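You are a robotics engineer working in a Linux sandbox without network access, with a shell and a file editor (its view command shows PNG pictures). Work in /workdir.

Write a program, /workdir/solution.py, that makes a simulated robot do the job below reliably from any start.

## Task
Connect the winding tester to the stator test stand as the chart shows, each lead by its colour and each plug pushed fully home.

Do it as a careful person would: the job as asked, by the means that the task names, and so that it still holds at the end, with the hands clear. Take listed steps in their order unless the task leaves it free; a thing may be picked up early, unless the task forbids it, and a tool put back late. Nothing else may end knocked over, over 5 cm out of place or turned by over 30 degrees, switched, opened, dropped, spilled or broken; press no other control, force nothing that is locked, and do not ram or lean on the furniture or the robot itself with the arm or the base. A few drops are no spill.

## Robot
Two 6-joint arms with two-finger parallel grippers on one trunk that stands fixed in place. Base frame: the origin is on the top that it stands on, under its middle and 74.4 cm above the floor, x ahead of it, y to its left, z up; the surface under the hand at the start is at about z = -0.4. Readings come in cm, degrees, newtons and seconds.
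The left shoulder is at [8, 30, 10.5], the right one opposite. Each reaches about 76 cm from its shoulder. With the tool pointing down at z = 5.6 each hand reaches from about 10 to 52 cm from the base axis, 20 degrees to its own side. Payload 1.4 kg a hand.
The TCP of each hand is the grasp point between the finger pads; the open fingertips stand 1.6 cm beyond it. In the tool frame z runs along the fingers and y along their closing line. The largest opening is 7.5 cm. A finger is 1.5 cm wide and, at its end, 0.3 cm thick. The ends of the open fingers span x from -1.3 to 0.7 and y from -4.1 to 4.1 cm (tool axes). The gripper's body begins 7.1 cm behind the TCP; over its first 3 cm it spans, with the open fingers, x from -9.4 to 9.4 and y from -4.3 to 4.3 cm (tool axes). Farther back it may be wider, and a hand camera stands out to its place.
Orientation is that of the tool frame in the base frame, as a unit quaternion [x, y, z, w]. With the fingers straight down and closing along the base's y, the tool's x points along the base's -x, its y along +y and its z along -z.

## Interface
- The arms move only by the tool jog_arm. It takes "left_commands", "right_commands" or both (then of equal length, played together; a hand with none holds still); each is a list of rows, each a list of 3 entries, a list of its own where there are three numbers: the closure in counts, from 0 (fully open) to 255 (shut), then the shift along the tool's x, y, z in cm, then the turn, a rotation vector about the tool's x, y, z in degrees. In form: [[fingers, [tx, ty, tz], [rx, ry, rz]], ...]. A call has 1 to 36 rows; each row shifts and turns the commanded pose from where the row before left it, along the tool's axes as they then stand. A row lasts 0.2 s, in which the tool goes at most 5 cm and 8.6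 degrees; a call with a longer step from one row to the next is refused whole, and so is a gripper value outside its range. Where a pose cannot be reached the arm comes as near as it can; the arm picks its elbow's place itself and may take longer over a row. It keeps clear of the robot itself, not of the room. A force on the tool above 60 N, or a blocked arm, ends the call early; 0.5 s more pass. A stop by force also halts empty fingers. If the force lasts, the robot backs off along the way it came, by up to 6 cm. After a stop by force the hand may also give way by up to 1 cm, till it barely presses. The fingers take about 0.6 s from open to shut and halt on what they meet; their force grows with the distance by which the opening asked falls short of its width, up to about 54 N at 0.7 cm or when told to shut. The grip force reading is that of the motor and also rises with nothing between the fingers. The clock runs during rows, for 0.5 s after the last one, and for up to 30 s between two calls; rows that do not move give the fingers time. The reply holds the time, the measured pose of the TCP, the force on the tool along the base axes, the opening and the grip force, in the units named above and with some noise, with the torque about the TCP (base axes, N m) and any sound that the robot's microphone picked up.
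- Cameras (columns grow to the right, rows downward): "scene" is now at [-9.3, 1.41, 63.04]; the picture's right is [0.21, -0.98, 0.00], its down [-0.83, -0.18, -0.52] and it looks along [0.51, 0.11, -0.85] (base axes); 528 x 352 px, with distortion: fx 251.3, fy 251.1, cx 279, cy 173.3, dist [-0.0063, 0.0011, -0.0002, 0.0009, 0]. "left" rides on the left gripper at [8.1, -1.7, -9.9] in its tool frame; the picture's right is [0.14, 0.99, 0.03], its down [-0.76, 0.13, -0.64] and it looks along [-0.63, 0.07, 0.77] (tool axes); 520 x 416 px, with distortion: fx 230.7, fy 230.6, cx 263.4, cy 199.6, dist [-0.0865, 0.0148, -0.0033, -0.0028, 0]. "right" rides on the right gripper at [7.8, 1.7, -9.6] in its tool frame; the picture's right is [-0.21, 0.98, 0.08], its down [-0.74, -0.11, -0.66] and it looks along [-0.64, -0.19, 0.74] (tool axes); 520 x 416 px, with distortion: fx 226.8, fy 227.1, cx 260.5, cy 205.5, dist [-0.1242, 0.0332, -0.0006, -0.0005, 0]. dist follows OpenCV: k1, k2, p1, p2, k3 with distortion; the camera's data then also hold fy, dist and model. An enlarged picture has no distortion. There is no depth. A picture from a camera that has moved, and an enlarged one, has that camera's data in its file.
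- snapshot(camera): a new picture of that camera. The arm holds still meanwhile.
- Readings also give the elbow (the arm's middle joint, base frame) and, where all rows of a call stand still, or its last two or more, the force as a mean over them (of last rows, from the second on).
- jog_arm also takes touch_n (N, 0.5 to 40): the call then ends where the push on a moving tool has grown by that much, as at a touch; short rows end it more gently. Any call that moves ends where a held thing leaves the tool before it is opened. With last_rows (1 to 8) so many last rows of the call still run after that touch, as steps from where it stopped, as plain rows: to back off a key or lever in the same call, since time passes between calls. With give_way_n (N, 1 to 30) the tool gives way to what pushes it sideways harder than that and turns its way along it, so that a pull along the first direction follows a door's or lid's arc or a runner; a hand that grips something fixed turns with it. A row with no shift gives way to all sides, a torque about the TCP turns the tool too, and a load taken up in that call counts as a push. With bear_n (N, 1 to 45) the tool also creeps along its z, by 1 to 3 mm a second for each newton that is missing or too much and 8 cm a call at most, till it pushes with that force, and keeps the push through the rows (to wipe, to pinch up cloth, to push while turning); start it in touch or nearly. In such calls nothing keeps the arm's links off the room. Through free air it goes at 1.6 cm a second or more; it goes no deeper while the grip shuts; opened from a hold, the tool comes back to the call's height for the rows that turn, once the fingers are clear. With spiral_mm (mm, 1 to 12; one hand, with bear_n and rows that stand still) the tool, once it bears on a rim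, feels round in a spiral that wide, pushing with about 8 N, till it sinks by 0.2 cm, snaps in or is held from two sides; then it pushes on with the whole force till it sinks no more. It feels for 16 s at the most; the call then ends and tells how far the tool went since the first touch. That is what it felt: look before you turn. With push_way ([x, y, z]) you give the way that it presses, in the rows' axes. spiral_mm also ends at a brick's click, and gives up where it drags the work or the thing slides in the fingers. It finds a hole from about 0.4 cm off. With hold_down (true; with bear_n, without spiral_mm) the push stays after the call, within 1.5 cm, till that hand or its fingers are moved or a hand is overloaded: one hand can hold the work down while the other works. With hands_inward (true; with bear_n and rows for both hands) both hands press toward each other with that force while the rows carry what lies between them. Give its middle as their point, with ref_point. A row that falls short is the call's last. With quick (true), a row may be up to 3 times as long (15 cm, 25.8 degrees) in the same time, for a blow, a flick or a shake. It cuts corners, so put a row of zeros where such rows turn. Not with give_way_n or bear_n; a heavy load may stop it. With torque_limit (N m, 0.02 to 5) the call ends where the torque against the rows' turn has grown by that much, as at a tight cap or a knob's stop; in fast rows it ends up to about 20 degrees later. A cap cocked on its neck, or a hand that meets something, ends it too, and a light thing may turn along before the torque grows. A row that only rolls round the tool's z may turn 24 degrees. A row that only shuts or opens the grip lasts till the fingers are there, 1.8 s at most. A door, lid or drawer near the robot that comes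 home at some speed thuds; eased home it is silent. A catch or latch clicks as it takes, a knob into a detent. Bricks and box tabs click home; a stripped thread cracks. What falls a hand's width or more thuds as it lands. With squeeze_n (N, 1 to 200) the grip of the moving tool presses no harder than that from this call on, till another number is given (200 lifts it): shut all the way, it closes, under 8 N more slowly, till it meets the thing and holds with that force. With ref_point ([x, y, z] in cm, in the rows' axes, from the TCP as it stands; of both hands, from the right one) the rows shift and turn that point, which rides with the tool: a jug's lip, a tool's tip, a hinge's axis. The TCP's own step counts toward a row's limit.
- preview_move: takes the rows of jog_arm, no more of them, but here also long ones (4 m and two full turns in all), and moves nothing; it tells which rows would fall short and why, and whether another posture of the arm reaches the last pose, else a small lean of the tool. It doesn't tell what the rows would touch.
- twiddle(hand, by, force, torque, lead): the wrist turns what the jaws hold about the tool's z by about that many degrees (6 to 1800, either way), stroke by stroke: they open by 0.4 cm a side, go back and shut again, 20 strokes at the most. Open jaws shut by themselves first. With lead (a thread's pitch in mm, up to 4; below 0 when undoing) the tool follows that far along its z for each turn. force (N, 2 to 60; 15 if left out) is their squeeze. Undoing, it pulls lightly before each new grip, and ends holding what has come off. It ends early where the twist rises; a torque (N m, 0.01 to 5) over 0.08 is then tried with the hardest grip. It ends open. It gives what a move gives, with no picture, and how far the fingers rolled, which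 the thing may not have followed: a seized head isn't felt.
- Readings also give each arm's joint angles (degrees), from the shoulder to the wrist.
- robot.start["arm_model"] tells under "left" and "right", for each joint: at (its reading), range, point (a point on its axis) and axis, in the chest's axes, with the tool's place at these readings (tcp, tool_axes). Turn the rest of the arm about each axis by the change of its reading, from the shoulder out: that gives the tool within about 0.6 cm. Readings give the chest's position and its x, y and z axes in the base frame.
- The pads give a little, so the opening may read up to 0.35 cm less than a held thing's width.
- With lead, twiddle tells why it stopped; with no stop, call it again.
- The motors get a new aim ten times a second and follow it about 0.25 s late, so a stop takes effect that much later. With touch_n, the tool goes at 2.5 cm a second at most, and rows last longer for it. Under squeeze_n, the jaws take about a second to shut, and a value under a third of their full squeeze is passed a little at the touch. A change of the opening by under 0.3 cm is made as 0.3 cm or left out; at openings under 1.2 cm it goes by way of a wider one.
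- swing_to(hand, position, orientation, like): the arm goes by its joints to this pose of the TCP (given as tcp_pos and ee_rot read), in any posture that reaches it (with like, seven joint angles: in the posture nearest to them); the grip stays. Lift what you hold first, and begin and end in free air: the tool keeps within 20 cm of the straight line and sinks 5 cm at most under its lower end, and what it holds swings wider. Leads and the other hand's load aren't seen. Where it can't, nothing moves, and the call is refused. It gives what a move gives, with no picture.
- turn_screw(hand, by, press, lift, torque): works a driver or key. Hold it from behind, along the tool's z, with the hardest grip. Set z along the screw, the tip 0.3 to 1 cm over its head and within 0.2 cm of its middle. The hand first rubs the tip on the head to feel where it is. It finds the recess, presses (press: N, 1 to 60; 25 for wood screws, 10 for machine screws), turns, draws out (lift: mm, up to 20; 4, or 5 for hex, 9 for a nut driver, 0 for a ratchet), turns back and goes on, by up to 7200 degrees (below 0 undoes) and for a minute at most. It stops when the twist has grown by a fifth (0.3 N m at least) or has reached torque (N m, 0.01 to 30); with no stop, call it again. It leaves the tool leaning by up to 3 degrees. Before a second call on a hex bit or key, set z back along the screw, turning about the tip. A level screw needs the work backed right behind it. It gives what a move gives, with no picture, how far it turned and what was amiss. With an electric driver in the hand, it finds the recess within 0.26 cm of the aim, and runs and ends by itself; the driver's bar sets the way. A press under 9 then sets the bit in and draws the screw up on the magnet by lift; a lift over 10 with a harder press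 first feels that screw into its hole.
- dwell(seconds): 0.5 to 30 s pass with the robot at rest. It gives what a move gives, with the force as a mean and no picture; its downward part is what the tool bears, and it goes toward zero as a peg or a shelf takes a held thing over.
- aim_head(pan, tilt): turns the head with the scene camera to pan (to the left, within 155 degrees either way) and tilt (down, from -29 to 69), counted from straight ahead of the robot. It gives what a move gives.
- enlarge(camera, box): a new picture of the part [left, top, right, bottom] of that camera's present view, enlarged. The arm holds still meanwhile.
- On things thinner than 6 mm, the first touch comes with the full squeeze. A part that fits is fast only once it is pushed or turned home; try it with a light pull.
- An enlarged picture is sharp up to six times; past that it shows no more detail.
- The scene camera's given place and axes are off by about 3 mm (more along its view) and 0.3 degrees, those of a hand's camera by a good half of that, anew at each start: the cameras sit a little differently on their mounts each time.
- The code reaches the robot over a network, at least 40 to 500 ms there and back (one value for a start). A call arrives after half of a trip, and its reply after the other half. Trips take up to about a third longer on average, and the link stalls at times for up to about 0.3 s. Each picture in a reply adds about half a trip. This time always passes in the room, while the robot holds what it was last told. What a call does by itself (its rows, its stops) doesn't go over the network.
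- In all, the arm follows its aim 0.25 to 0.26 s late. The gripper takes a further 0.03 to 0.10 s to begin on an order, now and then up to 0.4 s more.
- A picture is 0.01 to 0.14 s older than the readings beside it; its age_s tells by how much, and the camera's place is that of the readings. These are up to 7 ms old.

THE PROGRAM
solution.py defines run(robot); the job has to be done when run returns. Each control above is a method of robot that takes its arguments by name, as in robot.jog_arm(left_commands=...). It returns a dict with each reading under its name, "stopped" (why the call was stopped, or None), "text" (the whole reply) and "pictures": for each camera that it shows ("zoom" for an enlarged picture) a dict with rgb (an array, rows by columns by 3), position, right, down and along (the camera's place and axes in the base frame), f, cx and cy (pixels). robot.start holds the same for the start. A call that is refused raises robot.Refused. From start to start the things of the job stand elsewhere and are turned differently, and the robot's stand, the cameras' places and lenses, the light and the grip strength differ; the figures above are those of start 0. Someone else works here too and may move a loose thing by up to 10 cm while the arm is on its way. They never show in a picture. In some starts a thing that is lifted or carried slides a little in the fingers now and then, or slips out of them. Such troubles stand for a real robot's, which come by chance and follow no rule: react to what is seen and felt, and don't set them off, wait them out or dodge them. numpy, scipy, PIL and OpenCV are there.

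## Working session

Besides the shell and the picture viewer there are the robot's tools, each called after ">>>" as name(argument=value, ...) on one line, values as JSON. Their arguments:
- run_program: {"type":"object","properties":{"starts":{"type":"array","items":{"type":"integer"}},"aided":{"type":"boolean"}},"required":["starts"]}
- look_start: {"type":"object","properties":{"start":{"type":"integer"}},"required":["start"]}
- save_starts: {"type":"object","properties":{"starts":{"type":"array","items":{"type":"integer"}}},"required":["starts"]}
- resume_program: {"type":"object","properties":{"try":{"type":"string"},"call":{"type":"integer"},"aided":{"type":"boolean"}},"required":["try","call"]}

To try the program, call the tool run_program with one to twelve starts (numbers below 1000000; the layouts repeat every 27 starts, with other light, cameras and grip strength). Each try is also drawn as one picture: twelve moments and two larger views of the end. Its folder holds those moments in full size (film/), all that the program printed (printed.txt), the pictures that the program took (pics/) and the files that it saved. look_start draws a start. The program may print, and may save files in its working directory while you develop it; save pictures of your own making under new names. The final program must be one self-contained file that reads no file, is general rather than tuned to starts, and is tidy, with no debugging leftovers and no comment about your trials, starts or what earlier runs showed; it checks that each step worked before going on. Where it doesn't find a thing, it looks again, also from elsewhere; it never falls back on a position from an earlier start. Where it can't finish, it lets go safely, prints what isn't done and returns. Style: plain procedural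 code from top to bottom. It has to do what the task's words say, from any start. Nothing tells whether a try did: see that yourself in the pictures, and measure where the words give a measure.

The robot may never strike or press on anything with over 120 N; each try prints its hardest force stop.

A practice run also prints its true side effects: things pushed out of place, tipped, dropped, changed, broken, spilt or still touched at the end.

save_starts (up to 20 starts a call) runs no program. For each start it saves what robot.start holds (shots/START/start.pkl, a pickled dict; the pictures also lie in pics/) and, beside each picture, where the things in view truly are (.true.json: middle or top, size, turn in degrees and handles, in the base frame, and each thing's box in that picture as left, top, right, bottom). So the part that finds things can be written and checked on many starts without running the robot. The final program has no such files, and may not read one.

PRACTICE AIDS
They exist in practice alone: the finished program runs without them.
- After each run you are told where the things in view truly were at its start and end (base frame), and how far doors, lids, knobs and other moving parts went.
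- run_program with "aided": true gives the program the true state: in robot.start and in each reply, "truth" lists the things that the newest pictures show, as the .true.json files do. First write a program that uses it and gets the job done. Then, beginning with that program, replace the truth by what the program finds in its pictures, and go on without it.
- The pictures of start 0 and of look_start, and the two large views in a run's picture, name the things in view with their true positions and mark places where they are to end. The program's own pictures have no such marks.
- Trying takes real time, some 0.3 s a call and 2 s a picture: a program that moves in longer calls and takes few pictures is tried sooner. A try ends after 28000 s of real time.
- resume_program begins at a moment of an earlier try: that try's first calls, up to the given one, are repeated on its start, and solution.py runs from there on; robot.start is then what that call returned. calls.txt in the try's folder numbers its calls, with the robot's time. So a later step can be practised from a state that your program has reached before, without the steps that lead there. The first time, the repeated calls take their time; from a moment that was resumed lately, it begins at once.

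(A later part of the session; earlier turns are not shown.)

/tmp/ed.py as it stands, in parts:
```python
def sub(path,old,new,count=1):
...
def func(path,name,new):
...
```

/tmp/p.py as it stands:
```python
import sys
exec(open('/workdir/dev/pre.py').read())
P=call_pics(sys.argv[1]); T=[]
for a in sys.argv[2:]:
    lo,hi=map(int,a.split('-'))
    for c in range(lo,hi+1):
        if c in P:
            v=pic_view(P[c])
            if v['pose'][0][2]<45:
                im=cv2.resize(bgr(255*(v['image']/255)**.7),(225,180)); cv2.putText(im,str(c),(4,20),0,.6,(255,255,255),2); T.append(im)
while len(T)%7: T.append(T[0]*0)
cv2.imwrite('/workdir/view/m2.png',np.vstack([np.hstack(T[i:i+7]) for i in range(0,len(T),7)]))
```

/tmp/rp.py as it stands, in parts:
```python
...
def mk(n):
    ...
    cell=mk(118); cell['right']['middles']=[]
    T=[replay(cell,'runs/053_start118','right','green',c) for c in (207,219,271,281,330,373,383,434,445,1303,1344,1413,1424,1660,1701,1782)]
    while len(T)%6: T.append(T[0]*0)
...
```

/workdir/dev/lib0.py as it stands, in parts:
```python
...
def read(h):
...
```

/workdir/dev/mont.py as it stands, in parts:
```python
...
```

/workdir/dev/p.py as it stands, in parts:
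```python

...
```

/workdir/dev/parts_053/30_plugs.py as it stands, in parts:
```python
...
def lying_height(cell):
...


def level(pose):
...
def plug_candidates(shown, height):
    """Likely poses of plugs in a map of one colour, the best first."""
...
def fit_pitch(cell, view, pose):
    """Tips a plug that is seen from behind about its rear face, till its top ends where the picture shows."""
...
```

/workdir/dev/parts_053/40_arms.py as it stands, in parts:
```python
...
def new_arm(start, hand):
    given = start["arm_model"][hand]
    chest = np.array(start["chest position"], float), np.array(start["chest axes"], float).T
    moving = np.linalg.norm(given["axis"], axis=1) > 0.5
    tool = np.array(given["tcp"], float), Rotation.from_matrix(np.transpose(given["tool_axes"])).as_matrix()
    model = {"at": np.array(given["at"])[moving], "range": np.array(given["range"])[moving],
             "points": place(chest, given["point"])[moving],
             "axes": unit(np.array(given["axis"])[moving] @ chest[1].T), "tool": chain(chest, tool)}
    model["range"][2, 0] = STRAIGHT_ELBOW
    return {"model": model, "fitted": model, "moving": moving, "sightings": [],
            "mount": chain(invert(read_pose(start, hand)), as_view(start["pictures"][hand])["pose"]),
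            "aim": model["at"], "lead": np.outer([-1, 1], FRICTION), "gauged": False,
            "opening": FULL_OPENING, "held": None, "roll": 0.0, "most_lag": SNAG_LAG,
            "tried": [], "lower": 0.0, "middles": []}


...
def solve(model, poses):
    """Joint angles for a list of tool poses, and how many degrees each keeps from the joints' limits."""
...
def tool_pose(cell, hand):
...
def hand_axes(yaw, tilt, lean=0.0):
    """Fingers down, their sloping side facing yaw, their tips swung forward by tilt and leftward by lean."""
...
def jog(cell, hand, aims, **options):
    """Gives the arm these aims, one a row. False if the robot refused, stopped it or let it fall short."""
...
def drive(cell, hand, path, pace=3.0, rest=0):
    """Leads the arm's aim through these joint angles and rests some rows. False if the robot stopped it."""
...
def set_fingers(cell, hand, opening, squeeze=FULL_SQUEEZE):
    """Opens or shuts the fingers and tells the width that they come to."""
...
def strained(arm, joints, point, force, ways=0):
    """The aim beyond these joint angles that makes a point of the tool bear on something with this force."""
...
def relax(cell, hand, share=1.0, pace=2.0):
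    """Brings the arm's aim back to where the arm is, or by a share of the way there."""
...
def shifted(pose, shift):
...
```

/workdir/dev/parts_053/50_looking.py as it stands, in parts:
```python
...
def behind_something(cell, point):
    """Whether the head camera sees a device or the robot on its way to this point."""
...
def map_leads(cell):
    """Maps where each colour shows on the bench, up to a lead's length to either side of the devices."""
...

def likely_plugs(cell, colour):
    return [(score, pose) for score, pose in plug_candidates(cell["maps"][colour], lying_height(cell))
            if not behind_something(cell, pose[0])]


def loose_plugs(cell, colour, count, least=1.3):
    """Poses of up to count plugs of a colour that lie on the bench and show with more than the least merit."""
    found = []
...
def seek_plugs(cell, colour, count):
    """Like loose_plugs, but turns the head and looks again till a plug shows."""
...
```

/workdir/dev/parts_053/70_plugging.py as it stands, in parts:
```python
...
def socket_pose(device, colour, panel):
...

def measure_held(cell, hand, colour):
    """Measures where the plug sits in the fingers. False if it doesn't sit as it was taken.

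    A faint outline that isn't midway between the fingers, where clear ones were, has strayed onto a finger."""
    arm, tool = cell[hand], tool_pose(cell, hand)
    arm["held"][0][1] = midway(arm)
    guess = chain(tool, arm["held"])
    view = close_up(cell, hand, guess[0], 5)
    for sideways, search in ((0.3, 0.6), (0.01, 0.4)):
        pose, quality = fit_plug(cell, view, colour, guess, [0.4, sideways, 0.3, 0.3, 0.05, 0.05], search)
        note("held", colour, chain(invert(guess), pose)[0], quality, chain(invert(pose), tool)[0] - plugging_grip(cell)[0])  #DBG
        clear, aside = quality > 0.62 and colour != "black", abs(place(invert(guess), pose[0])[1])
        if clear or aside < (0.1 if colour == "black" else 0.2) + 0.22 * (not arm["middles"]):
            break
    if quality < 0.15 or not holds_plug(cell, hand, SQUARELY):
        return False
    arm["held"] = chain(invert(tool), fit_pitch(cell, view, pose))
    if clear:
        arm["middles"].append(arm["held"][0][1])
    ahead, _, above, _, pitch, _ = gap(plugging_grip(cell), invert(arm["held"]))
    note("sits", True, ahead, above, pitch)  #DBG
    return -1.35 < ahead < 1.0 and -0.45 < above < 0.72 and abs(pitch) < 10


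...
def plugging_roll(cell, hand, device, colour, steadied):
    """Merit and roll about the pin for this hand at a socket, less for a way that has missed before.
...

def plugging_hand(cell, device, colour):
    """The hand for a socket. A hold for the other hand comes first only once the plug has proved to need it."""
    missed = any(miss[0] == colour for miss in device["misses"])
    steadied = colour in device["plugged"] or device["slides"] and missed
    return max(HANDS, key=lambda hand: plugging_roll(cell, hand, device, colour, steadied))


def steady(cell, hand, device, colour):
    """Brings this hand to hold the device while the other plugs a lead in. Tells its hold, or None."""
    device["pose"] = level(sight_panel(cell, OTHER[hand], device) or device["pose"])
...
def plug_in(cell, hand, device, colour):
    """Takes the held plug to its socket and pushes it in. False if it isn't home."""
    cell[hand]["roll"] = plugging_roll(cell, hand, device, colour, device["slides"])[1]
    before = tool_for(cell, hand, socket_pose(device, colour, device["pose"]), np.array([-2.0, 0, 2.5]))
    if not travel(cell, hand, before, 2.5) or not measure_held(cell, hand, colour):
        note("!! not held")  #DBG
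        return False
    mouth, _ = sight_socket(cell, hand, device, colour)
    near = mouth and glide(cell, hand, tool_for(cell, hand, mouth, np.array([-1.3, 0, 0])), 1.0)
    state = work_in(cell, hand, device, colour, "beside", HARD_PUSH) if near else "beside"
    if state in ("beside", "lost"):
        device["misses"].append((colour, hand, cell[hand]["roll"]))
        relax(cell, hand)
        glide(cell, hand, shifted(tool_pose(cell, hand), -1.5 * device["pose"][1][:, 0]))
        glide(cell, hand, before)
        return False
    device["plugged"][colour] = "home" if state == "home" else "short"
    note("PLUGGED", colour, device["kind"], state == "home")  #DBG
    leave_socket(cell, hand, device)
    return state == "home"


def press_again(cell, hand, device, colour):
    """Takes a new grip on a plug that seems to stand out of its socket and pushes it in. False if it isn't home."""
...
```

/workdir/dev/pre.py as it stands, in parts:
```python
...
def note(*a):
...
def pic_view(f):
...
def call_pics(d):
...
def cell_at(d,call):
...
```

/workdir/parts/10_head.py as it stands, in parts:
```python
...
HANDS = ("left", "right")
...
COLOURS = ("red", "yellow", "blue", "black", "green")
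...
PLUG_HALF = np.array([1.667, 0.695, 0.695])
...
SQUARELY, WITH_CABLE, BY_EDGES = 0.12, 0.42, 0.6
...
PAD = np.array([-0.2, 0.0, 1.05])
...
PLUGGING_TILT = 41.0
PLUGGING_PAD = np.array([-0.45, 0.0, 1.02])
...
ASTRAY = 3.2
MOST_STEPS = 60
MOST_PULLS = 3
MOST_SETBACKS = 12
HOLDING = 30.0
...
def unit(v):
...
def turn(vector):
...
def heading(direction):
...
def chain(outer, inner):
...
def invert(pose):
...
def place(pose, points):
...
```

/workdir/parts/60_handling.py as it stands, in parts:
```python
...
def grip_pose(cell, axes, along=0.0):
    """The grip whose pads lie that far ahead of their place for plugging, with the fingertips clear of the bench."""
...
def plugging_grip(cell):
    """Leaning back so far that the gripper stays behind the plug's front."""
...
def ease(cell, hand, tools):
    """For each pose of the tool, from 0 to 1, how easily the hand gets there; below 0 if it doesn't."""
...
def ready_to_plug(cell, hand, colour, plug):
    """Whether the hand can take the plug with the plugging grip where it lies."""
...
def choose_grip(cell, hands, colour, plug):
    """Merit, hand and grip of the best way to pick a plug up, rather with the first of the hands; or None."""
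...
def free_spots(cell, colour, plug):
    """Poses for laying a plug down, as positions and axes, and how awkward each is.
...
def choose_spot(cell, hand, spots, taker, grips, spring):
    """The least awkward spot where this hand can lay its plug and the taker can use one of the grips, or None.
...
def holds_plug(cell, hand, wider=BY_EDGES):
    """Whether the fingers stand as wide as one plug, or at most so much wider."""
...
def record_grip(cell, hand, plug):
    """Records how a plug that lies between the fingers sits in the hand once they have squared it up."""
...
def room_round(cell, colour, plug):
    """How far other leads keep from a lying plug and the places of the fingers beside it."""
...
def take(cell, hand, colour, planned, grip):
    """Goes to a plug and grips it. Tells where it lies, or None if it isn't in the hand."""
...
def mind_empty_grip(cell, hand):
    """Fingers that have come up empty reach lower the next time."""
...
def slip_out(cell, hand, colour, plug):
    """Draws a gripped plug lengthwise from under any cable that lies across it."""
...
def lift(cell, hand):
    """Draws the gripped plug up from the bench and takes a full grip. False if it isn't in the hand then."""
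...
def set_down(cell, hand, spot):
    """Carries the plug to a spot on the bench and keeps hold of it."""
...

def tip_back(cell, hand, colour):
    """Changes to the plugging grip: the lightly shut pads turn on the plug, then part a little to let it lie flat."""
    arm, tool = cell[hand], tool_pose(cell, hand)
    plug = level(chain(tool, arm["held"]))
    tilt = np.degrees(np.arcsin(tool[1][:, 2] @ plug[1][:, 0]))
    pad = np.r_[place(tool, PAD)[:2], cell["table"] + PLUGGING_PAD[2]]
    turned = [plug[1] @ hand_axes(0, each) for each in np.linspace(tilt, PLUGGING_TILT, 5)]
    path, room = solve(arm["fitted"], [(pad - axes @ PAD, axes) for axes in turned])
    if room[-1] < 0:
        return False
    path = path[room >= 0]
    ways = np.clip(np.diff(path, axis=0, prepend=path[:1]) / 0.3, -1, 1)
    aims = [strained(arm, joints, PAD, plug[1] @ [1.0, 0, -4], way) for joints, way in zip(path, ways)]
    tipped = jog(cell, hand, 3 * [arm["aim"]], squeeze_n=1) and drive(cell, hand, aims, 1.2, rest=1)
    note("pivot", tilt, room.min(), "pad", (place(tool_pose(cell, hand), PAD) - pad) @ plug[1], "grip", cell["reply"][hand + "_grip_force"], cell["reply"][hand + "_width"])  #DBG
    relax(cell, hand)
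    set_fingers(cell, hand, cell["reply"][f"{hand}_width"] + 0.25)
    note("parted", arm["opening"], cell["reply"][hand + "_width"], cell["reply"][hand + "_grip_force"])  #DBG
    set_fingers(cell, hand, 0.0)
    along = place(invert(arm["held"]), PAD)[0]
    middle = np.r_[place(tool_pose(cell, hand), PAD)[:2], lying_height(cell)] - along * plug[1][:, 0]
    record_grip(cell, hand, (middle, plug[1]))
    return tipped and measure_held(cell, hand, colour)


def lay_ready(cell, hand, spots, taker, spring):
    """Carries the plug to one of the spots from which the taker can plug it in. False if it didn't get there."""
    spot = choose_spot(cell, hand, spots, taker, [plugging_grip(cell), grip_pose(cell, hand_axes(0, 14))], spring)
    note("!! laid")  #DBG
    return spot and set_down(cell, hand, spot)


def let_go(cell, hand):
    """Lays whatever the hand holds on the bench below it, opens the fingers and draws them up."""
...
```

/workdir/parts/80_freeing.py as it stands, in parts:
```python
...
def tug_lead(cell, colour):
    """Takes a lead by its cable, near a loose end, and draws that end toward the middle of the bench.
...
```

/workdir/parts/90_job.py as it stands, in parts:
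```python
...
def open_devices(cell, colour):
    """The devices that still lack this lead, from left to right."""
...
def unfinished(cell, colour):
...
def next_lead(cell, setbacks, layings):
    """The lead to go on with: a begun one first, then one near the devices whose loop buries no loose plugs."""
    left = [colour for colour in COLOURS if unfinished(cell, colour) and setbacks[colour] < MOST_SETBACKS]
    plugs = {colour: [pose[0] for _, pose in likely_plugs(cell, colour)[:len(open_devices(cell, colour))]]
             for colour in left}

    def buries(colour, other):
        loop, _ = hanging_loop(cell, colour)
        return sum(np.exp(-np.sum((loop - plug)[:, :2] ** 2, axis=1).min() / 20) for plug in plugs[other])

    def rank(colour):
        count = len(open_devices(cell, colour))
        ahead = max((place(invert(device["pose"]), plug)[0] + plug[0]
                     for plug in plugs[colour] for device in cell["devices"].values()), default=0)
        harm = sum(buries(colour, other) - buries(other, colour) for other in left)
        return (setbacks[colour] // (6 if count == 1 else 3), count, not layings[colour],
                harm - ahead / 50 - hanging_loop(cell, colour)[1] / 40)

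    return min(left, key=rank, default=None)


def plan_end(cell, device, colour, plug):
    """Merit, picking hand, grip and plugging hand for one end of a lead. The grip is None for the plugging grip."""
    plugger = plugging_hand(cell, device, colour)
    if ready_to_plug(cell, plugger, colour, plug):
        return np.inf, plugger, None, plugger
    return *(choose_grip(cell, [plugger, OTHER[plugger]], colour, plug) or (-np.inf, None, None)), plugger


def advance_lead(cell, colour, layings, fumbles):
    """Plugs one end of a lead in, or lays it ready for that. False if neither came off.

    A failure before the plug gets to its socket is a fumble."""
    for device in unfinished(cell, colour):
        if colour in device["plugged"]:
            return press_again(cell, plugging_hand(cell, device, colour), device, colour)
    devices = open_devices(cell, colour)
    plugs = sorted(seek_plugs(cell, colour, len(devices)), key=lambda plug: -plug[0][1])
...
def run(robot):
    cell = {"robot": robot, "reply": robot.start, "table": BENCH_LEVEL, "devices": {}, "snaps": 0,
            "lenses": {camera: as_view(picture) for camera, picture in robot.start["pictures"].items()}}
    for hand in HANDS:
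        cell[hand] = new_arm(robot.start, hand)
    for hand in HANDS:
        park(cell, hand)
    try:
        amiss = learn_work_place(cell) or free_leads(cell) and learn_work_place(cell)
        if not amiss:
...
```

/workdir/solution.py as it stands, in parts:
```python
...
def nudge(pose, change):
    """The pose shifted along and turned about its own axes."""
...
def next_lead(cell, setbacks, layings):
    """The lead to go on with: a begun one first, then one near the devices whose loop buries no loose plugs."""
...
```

View /workdir/view/m2.png

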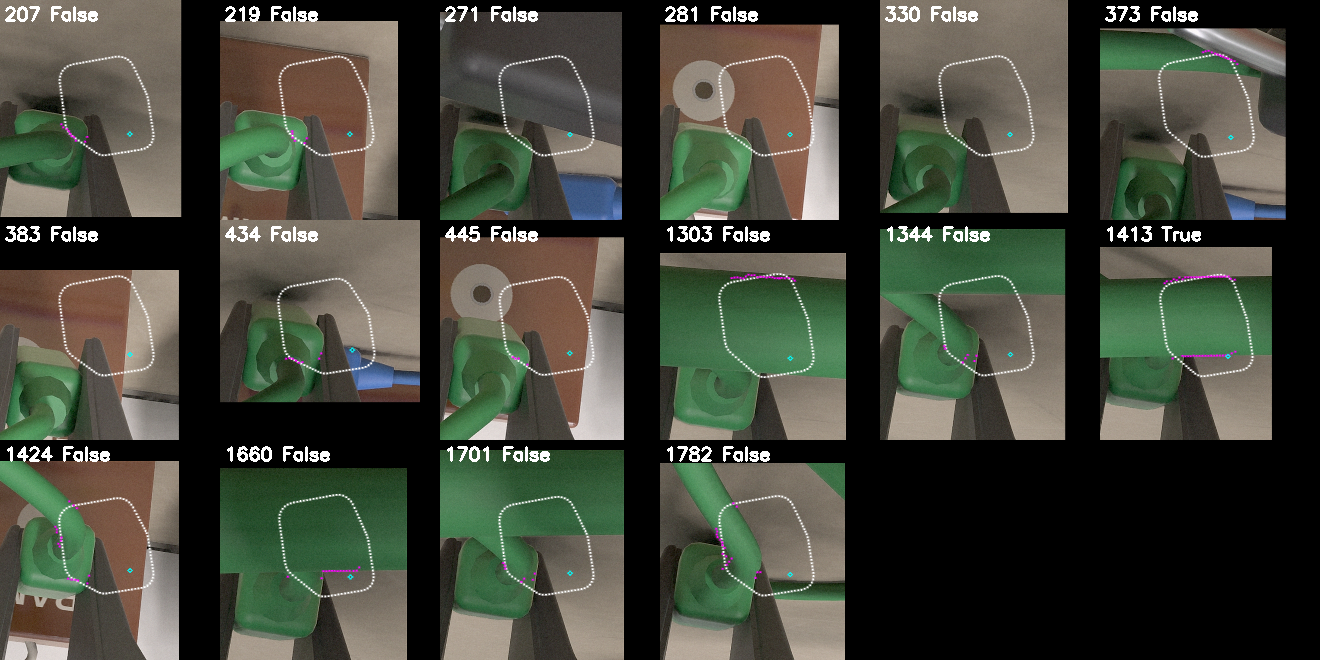

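```bash
cd /workdir; sed -i "s/'runs\/053_start118','right'/'runs\/053_start118','left'/; s/\"scale\":1.0/\"scale\":0.95/" /tmp/rp.py; python3 /tmp/rp.py; cat shots/118/pics/000_left.json; echo; cat runs/053_start118/pics/000_left.json; python3 - <<'E'
exec(open('/workdir/dev/pre.py').read())
P=call_pics('runs/053_start118')
for c in (145,153,181,189,207,219,253,271,313,330,355,373,416,434,1283,1303,1327,1344): 
    v=pic_view(P[c]); print(c,v['pose'][0],v['pose'][1][:,2])
E
```

```text
[('red test lead', None), ('red plug', [1.3, 1.3, 6.0]), ('red plug', [1.3, 1.3, 6.0]), ('yellow test lead', None)]
207 held green [-0.01  0.05  0.63] 0.875 [ 0.01 -0.05 -0.63]
pitch -2.0000000000000355 0.8675764314830241 0.4337882
sits True 0.010310016684398349 -0.6306684799876389 -0.0007582397440915
  -> False
219 held green [-0.04  0.01  0.63] 0.8188588 [ 0.04 -0.06 -0.63]
pitch -2.200000000000035 1.91447906010209 0.9974436
sits True 0.022760998173257718 -0.6309486886925051 -2.200480364001951
  -> False
271 held green [-0.14  0.06  0.19] 0.14583333 [ 0.14 -0.11 -0.19]
  -> False
281 held green [-0.66  0.    1.04] 0.8854167 [ 0.66 -0.05 -1.04]
pitch -1.000000000000039 0.7745534838998983 0.32918522
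sits True 0.6557545059441201 -1.0384662436507828 -0.0007629451514895995
  -> False
330 held green [0.18 0.03 0.25] 0.23958333 [-0.18 -0.09 -0.25]
pitch 0.6999999999999549 1.0350153819920072 1.4118172
sits True -0.1754521129497899 -0.24331624361712845 0.6998658296690227
  -> True
373 held green [0.07 0.03 0.5 ] 0.2556727 [-0.07 -0.08 -0.5 ]
pitch -2.400000000000034 1.4702303280286817 0.7998053
sits True -0.09341248323815088 -0.5072632913041776 -2.400308417032817
  -> False
383 held green [0.73 0.05 0.52] 0.28210798 [-0.73 -0.11 -0.52]
pitch -2.0000000000000355 3.113402612507321 1.5567013
sits True -0.7474383697281777 -0.5418439810243059 -2.0003660959707954
  -> False
434 held green [-0.28  0.01  0.83] 0.81732243 [ 0.28 -0.07 -0.83]
pitch -1.7000000000000366 0.5924534358285316 0.27978614
sits True 0.2833965680017936 -0.8256668947463088 -0.0005873917875127331
  -> False
445 held green [-0.2   0.01  0.81] 0.8125 [ 0.2  -0.07 -0.81]
pitch -1.2000000000000384 1.1745563691157204 0.5121066
sits True 0.19543316828073265 -0.8050028682438574 -1.2007624140689754
  -> False
1303 held green [-1.11 -0.02  0.75] 0.6354149 [ 1.11 -0.04 -0.75]
pitch -0.9000000000000394 0.7612289495205699 0.47405186
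sits True 1.1077440744881728 -0.7469047334416561 -0.0005124294779909621
  -> False
1344 held green [-0.74 -0.01  0.51] 0.8125 [ 0.74 -0.05 -0.51]
pitch 1.3999999999999524 0.6066719975125878 0.47128797
sits True 0.7355655935083378 -0.5091468102652478 -0.0006596141209994356
  -> False
1413 held green [-0.2   0.01  0.37] 0.5625 [ 0.2  -0.07 -0.37]
pitch 3.199999999999946 0.6643178318930698 0.5857323
sits True 0.20338088507666785 -0.36652447072584327 -0.00023951807468235194
  -> True
1424 held green [-0.4 -0.   0.4] 0.8229167 [ 0.4  -0.05 -0.4 ]
pitch 14.499999999999908 1.3729688172720018 9.930268
sits True 0.5410272610890169 -0.5206685256217719 14.499542912042493
  -> False
1660 held green [-1.05  0.02  0.63] 0.6145833 [ 1.05 -0.07 -0.63]
pitch -3.000000000000032 0.7654806971549929 0.47842544
sits True 1.0450149759701184 -0.6288816069906213 -0.0006104672787699898
  -> False
1701 held green [-0.85  0.01  0.63] 0.81237364 [ 0.85 -0.06 -0.63]
pitch -0.9000000000000394 0.784658436482265 0.552583
sits True 0.852822828350137 -0.6330813223029109 -0.000842694119870766
  -> False
1782 held green [-0.69 -0.01  0.59] 0.8229167 [ 0.69 -0.05 -0.59]
pitch 19.499999999999886 0.9232423371418804 8.015381
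sits True 0.6938916598456237 -0.5868201594737246 -0.00043493226093594626
  -> False
{"position": [31.44, 28.44, 21.32], "right": [-0.2117, 0.9772, 0.0139], "down": [0.7728, 0.1587, 0.6146], "along": [0.5983, 0.1409, -0.7887], "f": 234.1, "cx": 251.7, "cy": 202.3, "fy": 233.7, "dist": [-0.1078, 0.027, 0.0009, 0.0015, 0], "model": "radial", "age_s": 0.103}
{"position": [31.44, 28.44, 21.32], "right": [-0.2117, 0.9772, 0.0139], "down": [0.7728, 0.1587, 0.6146], "along": [0.5983, 0.1409, -0.7887], "f": 234.1, "cx": 251.7, "cy": 202.3, "fy": 233.7, "dist": [-0.1078, 0.027, 0.0009, 0.0015, 0], "model": "radial", "age_s": 0.103}145 [ 32.15 -21.08  14.77] [-0.15 -0.82 -0.55]
153 [ 32.01 -20.83   9.19] [-0.13 -0.83 -0.55]
181 [ 18.37 -17.67   8.08] [ 0.54 -0.82 -0.21]
189 [ 16.68 -18.73   4.05] [ 0.6  -0.78 -0.17]
207 [ 20.02 -16.17   3.78] [ 0.61 -0.77 -0.18]
219 [23.63 -3.83 10.57] [ 0.94 -0.05 -0.34]
253 [ 19.61 -20.42   9.54] [ 0.81 -0.08 -0.58]
271 [ 17.07 -13.62   3.28] [ 0.91 -0.37 -0.16]
313 [ 16.8  -18.97   4.16] [ 0.94 -0.3  -0.17]
330 [ 17.3  -15.25   3.51] [ 0.78 -0.6  -0.16]
355 [ 17.01 -16.83   7.07] [ 0.78 -0.47 -0.4 ]
373 [ 15.23 -16.73   3.25] [ 0.98 -0.14 -0.14]
416 [ 16.38 -21.9    7.38] [ 0.91  0.17 -0.38]
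434 [ 16.06 -17.37   3.57] [ 0.98 -0.13 -0.13]
1283 [ 12.43 -12.54  10.93] [ 0.66  0.25 -0.71]
1303 [13.2  -6.88  3.23] [ 0.79 -0.59 -0.16]
1327 [11.64 -9.5   6.91] [ 0.85 -0.36 -0.37]
1344 [13.9  -4.4   3.48] [ 0.61 -0.77 -0.17]
```

View /workdir/view/m2.png

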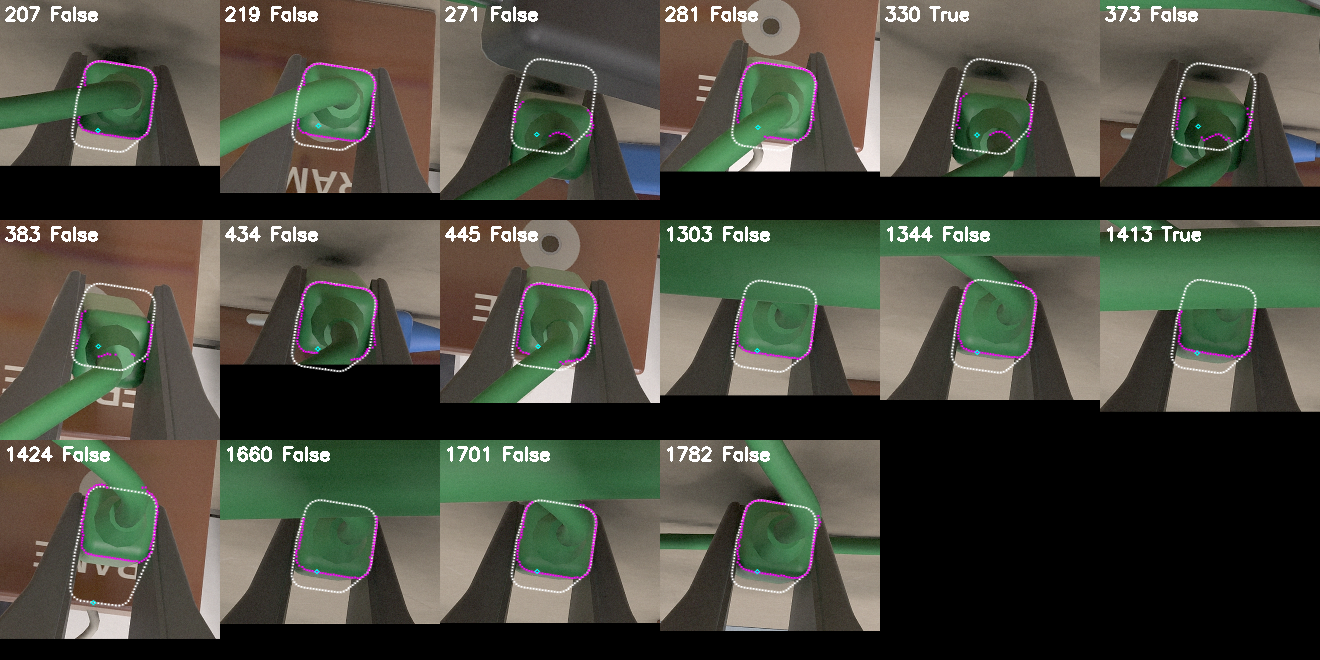

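```bash
cd /workdir; python3 - <<'E'
import re,glob,numpy as np,collections
C=collections.Counter(); D=[]; H=collections.defaultdict(list); DD=[]
for f in sorted(glob.glob('/workdir/runs/04[3-9]_*/log.txt')+glob.glob('/workdir/runs/05[01]_*/log.txt')):
    t=open(f).read(); prev={}
    for part in t.split('== PLUG')[1:]:
        part=part.split('== ')[0]; w=part.split('\n')[0].split(); key=(w[0],w[1])
        kind='direct' if w[-1]=='direct' else 'tip' if 'pivot' in part else 'lay' if '!! laid' in part else 'take'
        ok='line ' in part
        C[(prev.get(key,'-'),kind,ok)]+=1
        prev[key]=kind+('+' if ok else '-')
        s=np.array(re.findall(r'sits \w+ (\S+) (\S+) (\S+)',part),float)
        if kind=='tip' and len(s)>1: D.append(s[1]-s[0])
        if kind=='direct' and len(s): DD.append(s[0])
    L=re.findall(r'hands (\w+) (\w+) (\w+) \[\s*(\S+)\s+\S+\s*\]',t)
    for a,b in zip(L,L[1:]):
        if a[:2]==b[:2] and a[2]=='left' and b[2]=='right': H[a[:2]].append(float(a[3])-float(b[3]))
for k in sorted(C): print(k,C[k])
D=np.array(D); print('d ahead pct',np.percentile(D[:,0],[2,5,10,25,50,75,90,98]).round(2),'slope',np.polyfit(D[:,0],D[:,1],1).round(2),'resid',np.std(D[:,1]+.22*D[:,0]).round(2))
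DD=np.array(DD); print('direct ahead pct',np.percentile(DD[:,0],[2,5,10,25,50,75,90,98]).round(2))
for k,v in H.items(): print(k,np.percentile(sorted(set(v)),[5,25,50,75,95]).round(2))
E
```

```text
('-', 'direct', False) 6
('-', 'direct', True) 161
('-', 'lay', False) 69
('-', 'take', False) 26
('-', 'tip', False) 48
('-', 'tip', True) 213
('direct+', 'direct', True) 5
('direct+', 'tip', True) 2
('direct-', 'direct', False) 5
('direct-', 'direct', True) 5
('direct-', 'take', False) 2
('direct-', 'tip', False) 4
('direct-', 'tip', True) 5
('lay-', 'direct', False) 1
('lay-', 'direct', True) 31
('lay-', 'lay', False) 22
('lay-', 'take', True) 1
('lay-', 'tip', False) 6
('lay-', 'tip', True) 34
('take-', 'direct', True) 3
('take-', 'lay', False) 2
('take-', 'take', False) 16
('take-', 'tip', False) 4
('take-', 'tip', True) 16
('tip+', 'direct', False) 2
('tip+', 'direct', True) 7
('tip+', 'tip', True) 3
('tip-', 'direct', False) 7
('tip-', 'direct', True) 36
('tip-', 'lay', False) 3
('tip-', 'take', False) 1
('tip-', 'take', True) 1
('tip-', 'tip', False) 16
('tip-', 'tip', True) 11
d ahead pct [-1.   -0.76 -0.51 -0.3  -0.05  0.04  0.12  0.28] slope [-0.21 -0.  ] resid 0.08
direct ahead pct [-0.86 -0.63 -0.44 -0.22 -0.07  0.08  0.24  0.41]
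('green', 'tester') [-0.27 -0.1  -0.01  0.09  0.81]
('green', 'stand') [-8.81 -0.36  0.11  0.42  0.5 ]
('blue', 'tester') [0.05 0.1  0.14 8.89 8.96]
('blue', 'stand') [-9.31 -9.24 -9.08 -8.85 -0.23]
('black', 'tester') [-0.05  0.02  0.09  4.85  8.9 ]
('black', 'stand') [-9.45 -9.39 -9.32 -9.27 -9.03]
('red', 'tester') [0.19 8.74 8.89 8.94 8.98]
('red', 'stand') [-8.95 -8.77 -8.66  0.24  0.32]
('yellow', 'tester') [0.08 0.14 8.86 8.9  8.98]
('yellow', 'stand') [-9.03 -8.93 -8.8  -0.18  0.1 ]
```

```bash
cd /workdir; python3 /tmp/p.py runs/053_start118 690-863 1036-1064 1459-1632; cp view/m2.png view/m5.png; python3 /tmp/p.py runs/053_start114 1590-1978;  python3 - <<'E'
import cv2,numpy as np
cv2.imwrite('/workdir/view/m2.png',np.vstack([cv2.imread('/workdir/view/m5.png'),cv2.imread('/workdir/view/m2.png')]))
import itertools
for d,lo,hi in (('118',690,863),('118',1036,1064),('118',1459,1632),('114',1590,1978)):
    L=[l.split() for l in open(f'/workdir/runs/053_start{d}/calls.txt')]
    print(d,lo,' '.join(f'{k[:3]}{len(list(g))}' for k,g in itertools.groupby([l[-1] for l in L if lo<=int(l[0])<=hi])))
E
```

```text
118 690 pre1 jog1 enl1 jog3 enl1 jog3 enl1 jog5 enl1 jog4 enl20 jog13 enl20 jog11 enl20 jog11 enl20 jog8 enl30
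118 1036 pre1 jog1 enl1 jog2 enl1 jog3 enl1 jog10 enl9
118 1459 jog11 enl40 jog11 enl14 pre1 jog2 enl1 jog3 enl1 jog3 enl1 jog15 enl20 jog11 enl20 jog11 enl9
114 1590 pre1 jog1 enl1 jog3 enl1 jog3 enl1 jog19 enl14 aim1 sna1 enl12 aim1 sna1 enl12 aim1 sna1 enl12 aim1 sna1 enl18 jog8 enl9 pre1 jog1 enl1 jog3 enl1 jog2 enl1 jog16 enl13 jog8 enl14 pre1 jog1 enl1 jog3 enl1 jog3 enl1 jog18 enl12 aim1 sna1 enl10 aim1 sna1 enl12 aim1 sna1 enl12 aim1 sna1 enl16 jog8 enl14 aim1 sna1 enl11 aim1 sna1 enl12 aim1 sna1 enl11 aim1 sna1 enl18 jog8 enl16
```

View /workdir/view/m2.png

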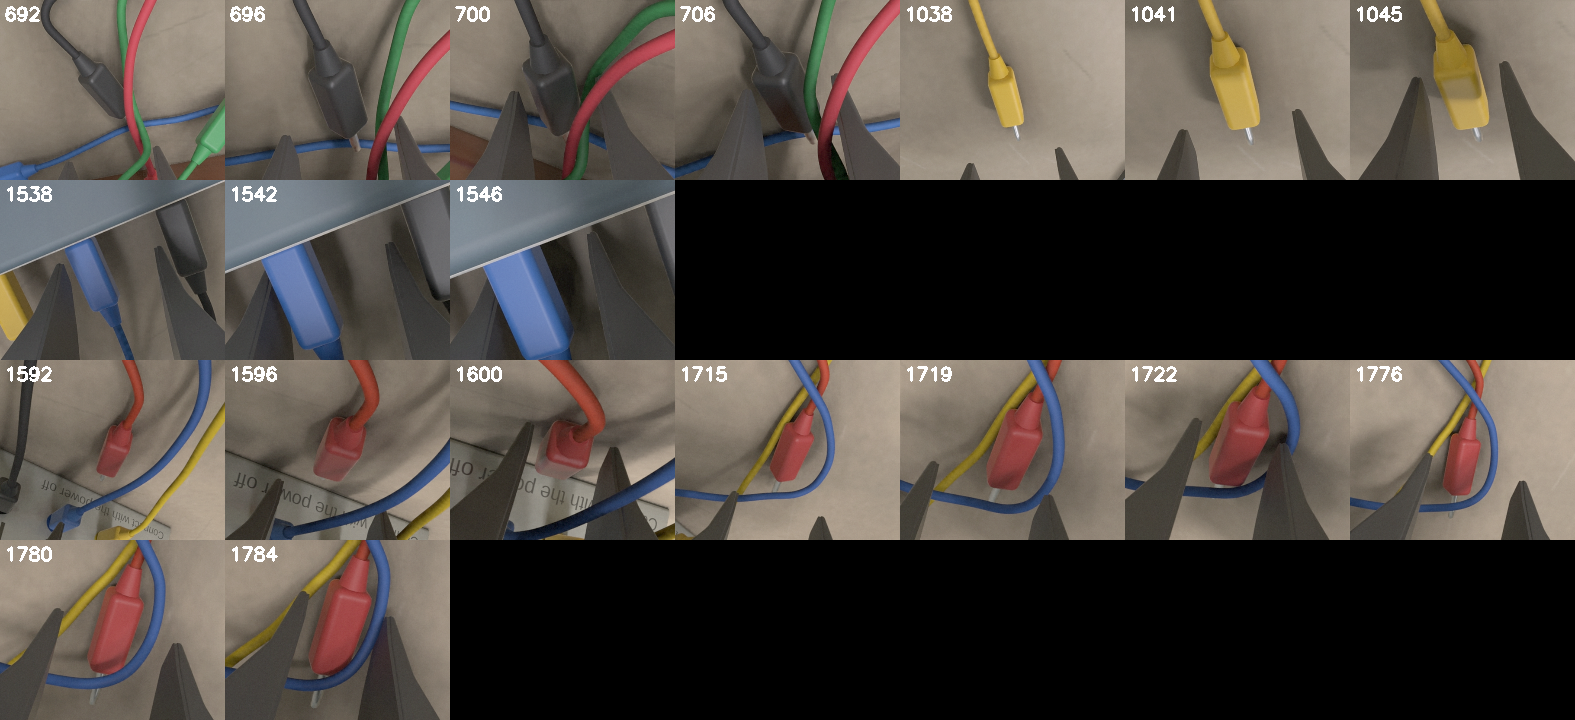

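```bash
cd /workdir; grep -n '"misses"' parts/*.py | cut -c1-190; cat > /tmp/e1.py <<'E'
exec(open('/workdir/dev/ed.py').read())
sub('40_arms.py','"tried": [], "lower": 0.0, "middles": []}','"tried": [], "lower": 0.0, "parting": True, "middles": []}')
sub('10_head.py','MOST_STEPS = 60','MOST_STEPS = 66')
sub('10_head.py','MOST_SETBACKS = 12','MOST_SETBACKS = 14')
func('60_handling.py','tip_back','''def tip_back(cell, hand, colour):
    """Changes to the plugging grip: the lightly shut pads turn on the plug, then part a little to let it lie flat.

    After a failure they stay shut the next time, in case the cable rolls, props up or pushes out a plug that is free."""
    arm, tool = cell[hand], tool_pose(cell, hand)
    plug = level(chain(tool, arm["held"]))
    tilt = np.degrees(np.arcsin(tool[1][:, 2] @ plug[1][:, 0]))
    pad = np.r_[place(tool, PAD)[:2], cell["table"] + PLUGGING_PAD[2]]
    turned = [plug[1] @ hand_axes(0, each) for each in np.linspace(tilt, PLUGGING_TILT, 5)]
    path, room = solve(arm["fitted"], [(pad - axes @ PAD, axes) for axes in turned])
    if room[-1] < 0:
        return False
    path = path[room >= 0]
    ways = np.clip(np.diff(path, axis=0, prepend=path[:1]) / 0.3, -1, 1)
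    aims = [strained(arm, joints, PAD, plug[1] @ [1.0, 0, -4], way) for joints, way in zip(path, ways)]
    tipped = jog(cell, hand, 3 * [arm["aim"]], squeeze_n=1) and drive(cell, hand, aims, 1.2, rest=1)
    note("pivot", tilt, room.min(), "pad", (place(tool_pose(cell, hand), PAD) - pad) @ plug[1], "grip", cell["reply"][hand + "_grip_force"], cell["reply"][hand + "_width"])  #DBG
    if arm["parting"]:
        relax(cell, hand)
        set_fingers(cell, hand, cell["reply"][f"{hand}_width"] + 0.25)
    set_fingers(cell, hand, 0.0)
    if not arm["parting"]:
        relax(cell, hand)
    along = place(invert(arm["held"]), PAD)[0]
    middle = np.r_[place(tool_pose(cell, hand), PAD)[:2], lying_height(cell)] - along * plug[1][:, 0]
    record_grip(cell, hand, (middle, plug[1]))
    sits = tipped and measure_held(cell, hand, colour)
    arm["parting"] = sits or not arm["parting"]
    return sits
''')
func('60_handling.py','lay_ready','''def lay_ready(cell, hand, spots, taker, spring, wary):
    """Carries the plug to one of the spots from which the taker can plug it in. False if it didn't get there.

    If wary, a spot comes first where the taker needs no change of grip."""
    grips = [plugging_grip(cell), grip_pose(cell, hand_axes(0, 14))]
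    spot = (wary and choose_spot(cell, hand, spots, taker, grips[:1], spring)
            or choose_spot(cell, hand, spots, taker, grips, spring))
    note("!! laid")  #DBG
    return spot and set_down(cell, hand, spot)
''')
sub('70_plugging.py','''def measure_held(cell, hand, colour):
    """Measures where the plug sits in the fingers. False if it doesn't sit as it was taken.

    A faint outline that isn't midway between the fingers, where clear ones were, has strayed onto a finger."""''',
'''def measure_held(cell, hand, colour, receding=np.inf):
    """Measures where the plug sits in the fingers. False if it doesn't sit as it was taken.

    A faint outline that isn't midway between the fingers, where clear ones were, has strayed onto a finger.
    Glare makes a plug look smaller, so receding limits how much farther from the camera it is taken to be."""''')
sub('70_plugging.py','''    arm["held"] = chain(invert(tool), fit_pitch(cell, view, pose))
''','''    ray = unit(place(pose, [-PLUG_HALF[0], 0, 0]) - view["pose"][0])
    pose = shifted(pose, min(receding - (pose[0] - guess[0]) @ ray, 0) * ray)
    arm["held"] = chain(invert(tool), fit_pitch(cell, view, pose))
''')
sub('70_plugging.py','''not measure_held(cell, hand, colour):
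        note("!! not held")  #DBG
''','''not measure_held(cell, hand, colour, 0.55):
        note("!! not held")  #DBG
        device["misgrips"][colour].append(hand)
''')
func('70_plugging.py','plugging_hand','''def plugging_hand(cell, device, colour):
    """The hand for a socket, rather not one in which the plug has sat wrongly again and again.

    A hold for the other hand comes first only once the plug has proved to need it."""
    missed = any(miss[0] == colour for miss in device["misses"])
    steadied = colour in device["plugged"] or device["slides"] and missed
    return max(HANDS, key=lambda hand: (plugging_roll(cell, hand, device, colour, steadied)[0]
                                        - 0.3 * (device["misgrips"][colour].count(hand) // 2)))
''')
func('50_looking.py','likely_plugs','''def likely_plugs(cell, colour):
    """Scores and poses of what looks like loose plugs on the map. The dark below plugs in their sockets is shadow."""
    shadows = [place(socket_pose(device, other, device["pose"]), [-PLUG_HALF[0], 0, 0])
               for device in cell["devices"].values() for other in device["plugged"] if colour == "black"]
    return [(score, pose) for score, pose in plug_candidates(cell["maps"][colour], lying_height(cell))
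            if not behind_something(cell, pose[0]) and all(np.hypot(*(pose[0] - spot)[:2]) > 3.5 for spot in shadows)]
''')
sub('90_job.py','(6 if count == 1 else 3)','(8 if count == 1 else 3)')
func('90_job.py','advance_lead','''def choose_end(cell, colour):
    """Picking hand, grip, plugging hand, device and plug for the end of a lead to go on with; empty if there is none.

    An end that has just been laid ready comes first, before work at the other end drags it away."""
    devices = open_devices(cell, colour)
    plugs = sorted(seek_plugs(cell, colour, len(devices)), key=lambda plug: -plug[0][1])
    if len(plugs) < len(devices):
        devices = [min(devices, key=lambda device: abs(device["pose"][0][1] - plug[0][1])) for plug in plugs]
    plans = [(*plan_end(cell, device, colour, plug), device, plug) for device, plug in zip(devices, plugs)]
    return max((plan for plan in plans if plan[1]), default=(),
               key=lambda plan: (cell["laid"] == (colour, plan[4]["kind"]), plan[0]))[1:]


def advance_lead(cell, colour, layings, fumbles):
    """Plugs one end of a lead in, or lays it ready for that. False if neither came off.

    A failure to pick the plug up or to lay it down is a fumble. A plug that sits wrongly in the hand is a misgrip;
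    after one, the plug is first laid where it can be taken with the plugging grip."""
    for device in unfinished(cell, colour):
        if colour in device["plugged"]:
            return press_again(cell, plugging_hand(cell, device, colour), device, colour)
    plan, cell["laid"] = choose_end(cell, colour), None
    if not plan:
        note("!! no way", colour)  #DBG
        tug_lead(cell, colour)
        return False
    hand, grip, plugger, device, plug = plan
    note("== PLUG", colour, device["kind"], hand, plugger, "direct" if not grip else "flip" if grip[1][1, 1] < 0 else "fwd")  #DBG
    done, fumbled, misgrips = False, True, device["misgrips"][colour]
    plug = take(cell, hand, colour, plug, grip or plugging_grip(cell))
    if plug:
        slip_out(cell, hand, colour, plug)
    if plug and lift(cell, hand):
        spots = free_spots(cell, colour, plug)
        spring = np.sign(heading(plug[1][:, 0])) * min(20 + 12 * layings[colour], 50)
        usable = hand == plugger and holds_plug(cell, hand, SQUARELY) and cell[hand]["held"][1][1, 1] > 0
        tipping = usable and grip and (layings[colour] or not misgrips)
        spot = tipping and choose_spot(cell, hand, spots, hand, [plugging_grip(cell)], 0)
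        if not usable or grip and not spot:
            layings[colour] += 1
            done = lay_ready(cell, hand, spots, plugger, spring, bool(misgrips)) and layings[colour] < 3
            cell["laid"] = (colour, device["kind"]) if done else None
        elif not grip or set_down(cell, hand, spot):
            layings[colour], fumbled = 0, False
            if not grip or tip_back(cell, hand, colour) and lift(cell, hand):
                done = plug_in(cell, hand, device, colour)
                if cell[hand]["held"] and holds_plug(cell, hand):
                    lay_ready(cell, hand, spots, plugging_hand(cell, device, colour), spring, bool(misgrips))
                    cell["laid"] = colour, device["kind"]
            else:
                misgrips.append(hand)
    else:
        mind_empty_grip(cell, hand)
    let_go(cell, hand)
    fumbles[colour] = fumbles[colour] + (not done) if fumbled else 0
    return done
''')
sub('90_job.py','"devices": {}, "snaps": 0,','"devices": {}, "snaps": 0, "laid": None,')
E
cat dev/ed.py; python3 /tmp/e1.py
```

```text
parts/20_panels.py:41:            found[kind] = {"kind": kind, "score": scores.mean(), "scale": scale, "plugged": {}, "misses": [],
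parts/70_plugging.py:218:        options.append((merit - device["misses"].count((colour, hand, roll)) * (0.12 + abs(roll) / 25), roll))
parts/70_plugging.py:225:    missed = any(miss[0] == colour for miss in device["misses"])
parts/70_plugging.py:357:        device["misses"].append((colour, hand, cell[hand]["roll"]))
parts/70_plugging.py:395:        device["misses"].append((colour, hand, arm["roll"]))
def sub(path,old,new,count=1):
    p='/workdir/parts/'+path; s=open(p).read()
    assert s.count(old)>=1,(path,old)
    assert count!=1 or s.count(old)==1,(path,old,s.count(old))
    open(p,'w').write(s.replace(old,new))
def func(path,name,new):
    import re
    p='/workdir/parts/'+path; s=open(p).read()
    i=s.index(f'def {name}('); m=re.search(r'\n\n\n(?=def |# ---|$)',s[i:]); j=i+m.end()
    open(p,'w').write(s[:i]+(new.strip('\n')+'\n\n\n' if new else '')+s[j:])
```

```bash
cd /workdir; sed -n 39,44p parts/20_panels.py; cat > /tmp/e2.py <<'E'
exec(open('/workdir/dev/ed.py').read())
sub('20_panels.py','''"plugged": {}, "misses": [],
''','''"plugged": {}, "misses": [],
                           "misgrips": {colour: [] for colour in COLOURS},
''')
sub('90_job.py','"laid": None,','"laid": (),')
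sub('90_job.py','choose_end(cell, colour), None','choose_end(cell, colour), ()')
sub('90_job.py','(colour, device["kind"]) if done else None','(colour, device["kind"]) if done else ()')
sub('90_job.py','count, not layings[colour],','count, not (layings[colour] or colour in cell["laid"]),')
E
python3 /tmp/e2.py; python3 dev/lint.py; cat dev/build.py | head -60
cat > /tmp/t1.py <<'E'
exec(open('/workdir/dev/pre.py').read())
cell=cell_at('runs/051_start87',100); VERB[0]=False
cell['laid']=()
class R:
    def preview_move(self,**k): return {'text':'every'}
cell['robot']=R()
for h in HANDS: cell[h].update(parting=True,tried=[],held=None)
for d in cell['devices'].values(): d.update(misgrips={c:[] for c in COLOURS},plugged={'green':'home'},misses=[]); print(d['kind'],d['pose'][0])
cell['devices']['stand']['plugged']['red']='home'
P=call_pics('runs/053_start114')
def domap(c):
    global scan_bench
    a=c
    while a-1 in P: a-=1
    F=[json.load(open(P[k][:-4]+'.json'))['f'] for k in range(a,c+1)]
    b=a+int(np.argmin([sum(F[j:j+6]) for j in range(len(F)-5)]))
    scan_bench=lambda cell:[pic_view(P[k]) for k in range(b,b+6)]; map_leads(cell)
for c in (737,779,821,930):
    domap(c); s,plug=likely_plugs(cell,'red')[0]; print(c,'plug',plug[0],heading(plug[1][:,0]),'ready',ready_to_plug(cell,'left','red',plug),[(h,ease(cell,'left',[chain((plug[0],turn([0,0,h])),plugging_grip(cell))])[0].round(1)) for h in range(-30,61,15)])
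    m,hand,grip=choose_grip(cell,['left','right'],'red',plug); cell[hand]['held']=invert(grip)
    spots=free_spots(cell,'red',plug)
    for sp in (0,20,32):
        q=choose_spot(cell,hand,spots,'left',[plugging_grip(cell)],sp); print('   ',hand,sp,q and (q[0],round(heading(q[1][:,0])),room_round(cell,'red',q).round(1)))
    cell[hand]['held']=None
E
python3 /tmp/t1.py
```

```text
        if scores[1] > 0.42 and scores.mean() > found.get(kind, {"score": 0})["score"]:
            middle = (first + last) / 2
            found[kind] = {"kind": kind, "score": scores.mean(), "scale": scale, "plugged": {}, "misses": [],
                           "slides": False, "pose": panel_pose(cell, middle[0], middle[1], heading(across) - 90, scale)}
    return found

unused ['run'] dups []
run UNDEFINED {'refusal'}
long ['    After a failure they stay shut the n']
DEV run UNDEFINED {'refusal'}
import sys,glob
# build.py [final | dev] [file.py ...] ["python line" ...]
args=sys.argv[1:]
s=''.join(open(f).read() for f in sorted(glob.glob('/workdir/parts/*.py')))
if 'final' in args: s=''.join(l for l in s.splitlines(True) if not l.rstrip().endswith('#DBG')).rstrip()+'\n'
else:
    s+=''.join(open(f).read() for f in args if f.endswith('.py'))
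    s+=open('/workdir/dev/prelude.py').read()
    s+=''.join(a+'\n' for a in args if '=' in a)
compile(s,'solution.py','exec'); open('/workdir/solution.py','w').write(s); print(args,len(s.splitlines()),'lines')
tester [44.04  3.63  3.18]
stand [ 40.86 -24.65   3.19]
737 plug [37.6   4.2   0.12] 80.0 ready False [(-30, np.float64(1.0)), (-15, np.float64(1.0)), (0, np.float64(1.0)), (15, np.float64(1.0)), (30, np.float64(1.0)), (45, np.float64(1.0)), (60, np.float64(-0.1))]
    left 0 (array([32.  ,  0.  ,  0.12]), 30, np.float32(2.9))
    left 20 (array([32.  ,  0.  ,  0.12]), 15, np.float32(3.0))
    left 32 (array([32.  ,  0.  ,  0.12]), 0, np.float32(2.7))
779 plug [33.8   5.    0.12] 59.99999999999999 ready False [(-30, np.float64(1.0)), (-15, np.float64(1.0)), (0, np.float64(1.0)), (15, np.float64(1.0)), (30, np.float64(1.0)), (45, np.float64(1.0)), (60, np.float64(-0.5))]
    left 0 (array([32.  ,  2.  ,  0.12]), 30, np.float32(3.5))
    left 20 (array([32.  ,  0.  ,  0.12]), 15, np.float32(3.0))
    left 32 (array([32.  ,  0.  ,  0.12]), 0, np.float32(2.7))
821 plug [35.2   4.6   0.12] 50.00000000000001 ready True [(-30, np.float64(1.0)), (-15, np.float64(1.0)), (0, np.float64(1.0)), (15, np.float64(1.0)), (30, np.float64(1.0)), (45, np.float64(1.0)), (60, np.float64(-0.3))]
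    left 0 (array([32.  ,  8.  ,  0.12]), 45, np.float32(3.5))
    left 20 (array([32.  ,  0.  ,  0.12]), 15, np.float32(3.0))
    left 32 (array([32.  ,  0.  ,  0.12]), 0, np.float32(2.7))
930 plug [32.2   4.4   0.12] 50.00000000000001 ready True [(-30, np.float64(1.0)), (-15, np.float64(1.0)), (0, np.float64(1.0)), (15, np.float64(1.0)), (30, np.float64(1.0)), (45, np.float64(0.7)), (60, np.float64(-0.7))]
    left 0 (array([32.  ,  2.  ,  0.12]), 30, np.float32(3.5))
    left 20 (array([32.  ,  0.  ,  0.12]), 15, np.float32(3.0))
    left 32 (array([32.  ,  0.  ,  0.12]), 0, np.float32(2.7))
```

```bash
cd /workdir; python3 - <<'E'
exec(open('/workdir/dev/ed.py').read())
sub('60_handling.py','After a failure they stay shut the next time, in case the cable rolls, props up or pushes out a plug that is free.','After a failure they stay shut the next time, in case the cable rolls, props up or pushes out a free plug.')
E
cat > /tmp/t2.py <<'E'
src=open('/tmp/t1.py').read().split('for c in (737')[0]; exec(src)
domap(779); plug0=likely_plugs(cell,'red')[0][1]
print('black',[(round(float(s),2),p[0]) for s,p in likely_plugs(cell,'black')])
log=[]
real_tip=tip_back
seek_plugs=lambda c,col,n:[plug0]
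def take(cell,hand,colour,plug,grip): cell[hand]['held']=invert(grip); log.append('take '+hand); POSE[0]=chain(plug,grip); return plug
POSE=[None]
slip_out=lambda *a:None; lift=lambda *a:True; holds_plug=lambda *a:True
def set_down(cell,hand,spot): log.append('down %.0f'%heading(spot[1][:,0])); POSE[0]=chain(spot,invert(cell[hand]['held'])); return True
tool_pose=lambda c,h:POSE[0]
def jog(*a,**k): log.append('jog%s'%k.get('squeeze_n','')); return True
def let_go(cell,hand): cell[hand]['held']=None
ans=[False,False,False,np.True_]
measure_held=lambda *a:ans.pop(0)
def plug_in(cell,hand,*a): log.append('plug_in'); return False
lay,fum,sb=(dict.fromkeys(COLOURS,0) for _ in range(3))
while ans:
    log.clear(); r=advance_lead(cell,'red',lay,fum); print(r,log,cell['laid'],cell['devices']['tester']['misgrips']['red'],lay['red'],fum['red'],next_lead(cell,sb,lay))
seek_plugs=lambda c,col,n:[]; tug_lead=lambda *a:print('tug'); print(advance_lead(cell,'red',lay,fum))
E
python3 /tmp/t2.py
python3 - <<'E'
import sys; sys.path.insert(0,'/tmp'); __name__='x'
exec(open('/tmp/rp.py').read())
cell=mk(118)
v=pic_view(call_pics('runs/053_start118')[1782]); tool=chain(v['pose'],invert(cell['left']['mount']))
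close_up=lambda *a:v; tool_pose=lambda *a:tool; holds_plug=lambda *a:True
for rec in (np.inf,0.55):
    cell['left']['held']=nudge(invert(plugging_grip(cell)),[-1.9,0,0.8,0,0,0]); print(measure_held(cell,'left','green',rec))
E
python3 dev/lint.py; python3 dev/build.py final; cp solution.py dev/final_054.py; rm -rf dev/parts_054; cp -r parts dev/parts_054; grep -c DBG solution.py; df -h /workdir | tail -1
```

```text
Still running in the background as job /tmp/bash_jobs.1000/a5b1a866fe13 (pid 8945).
```

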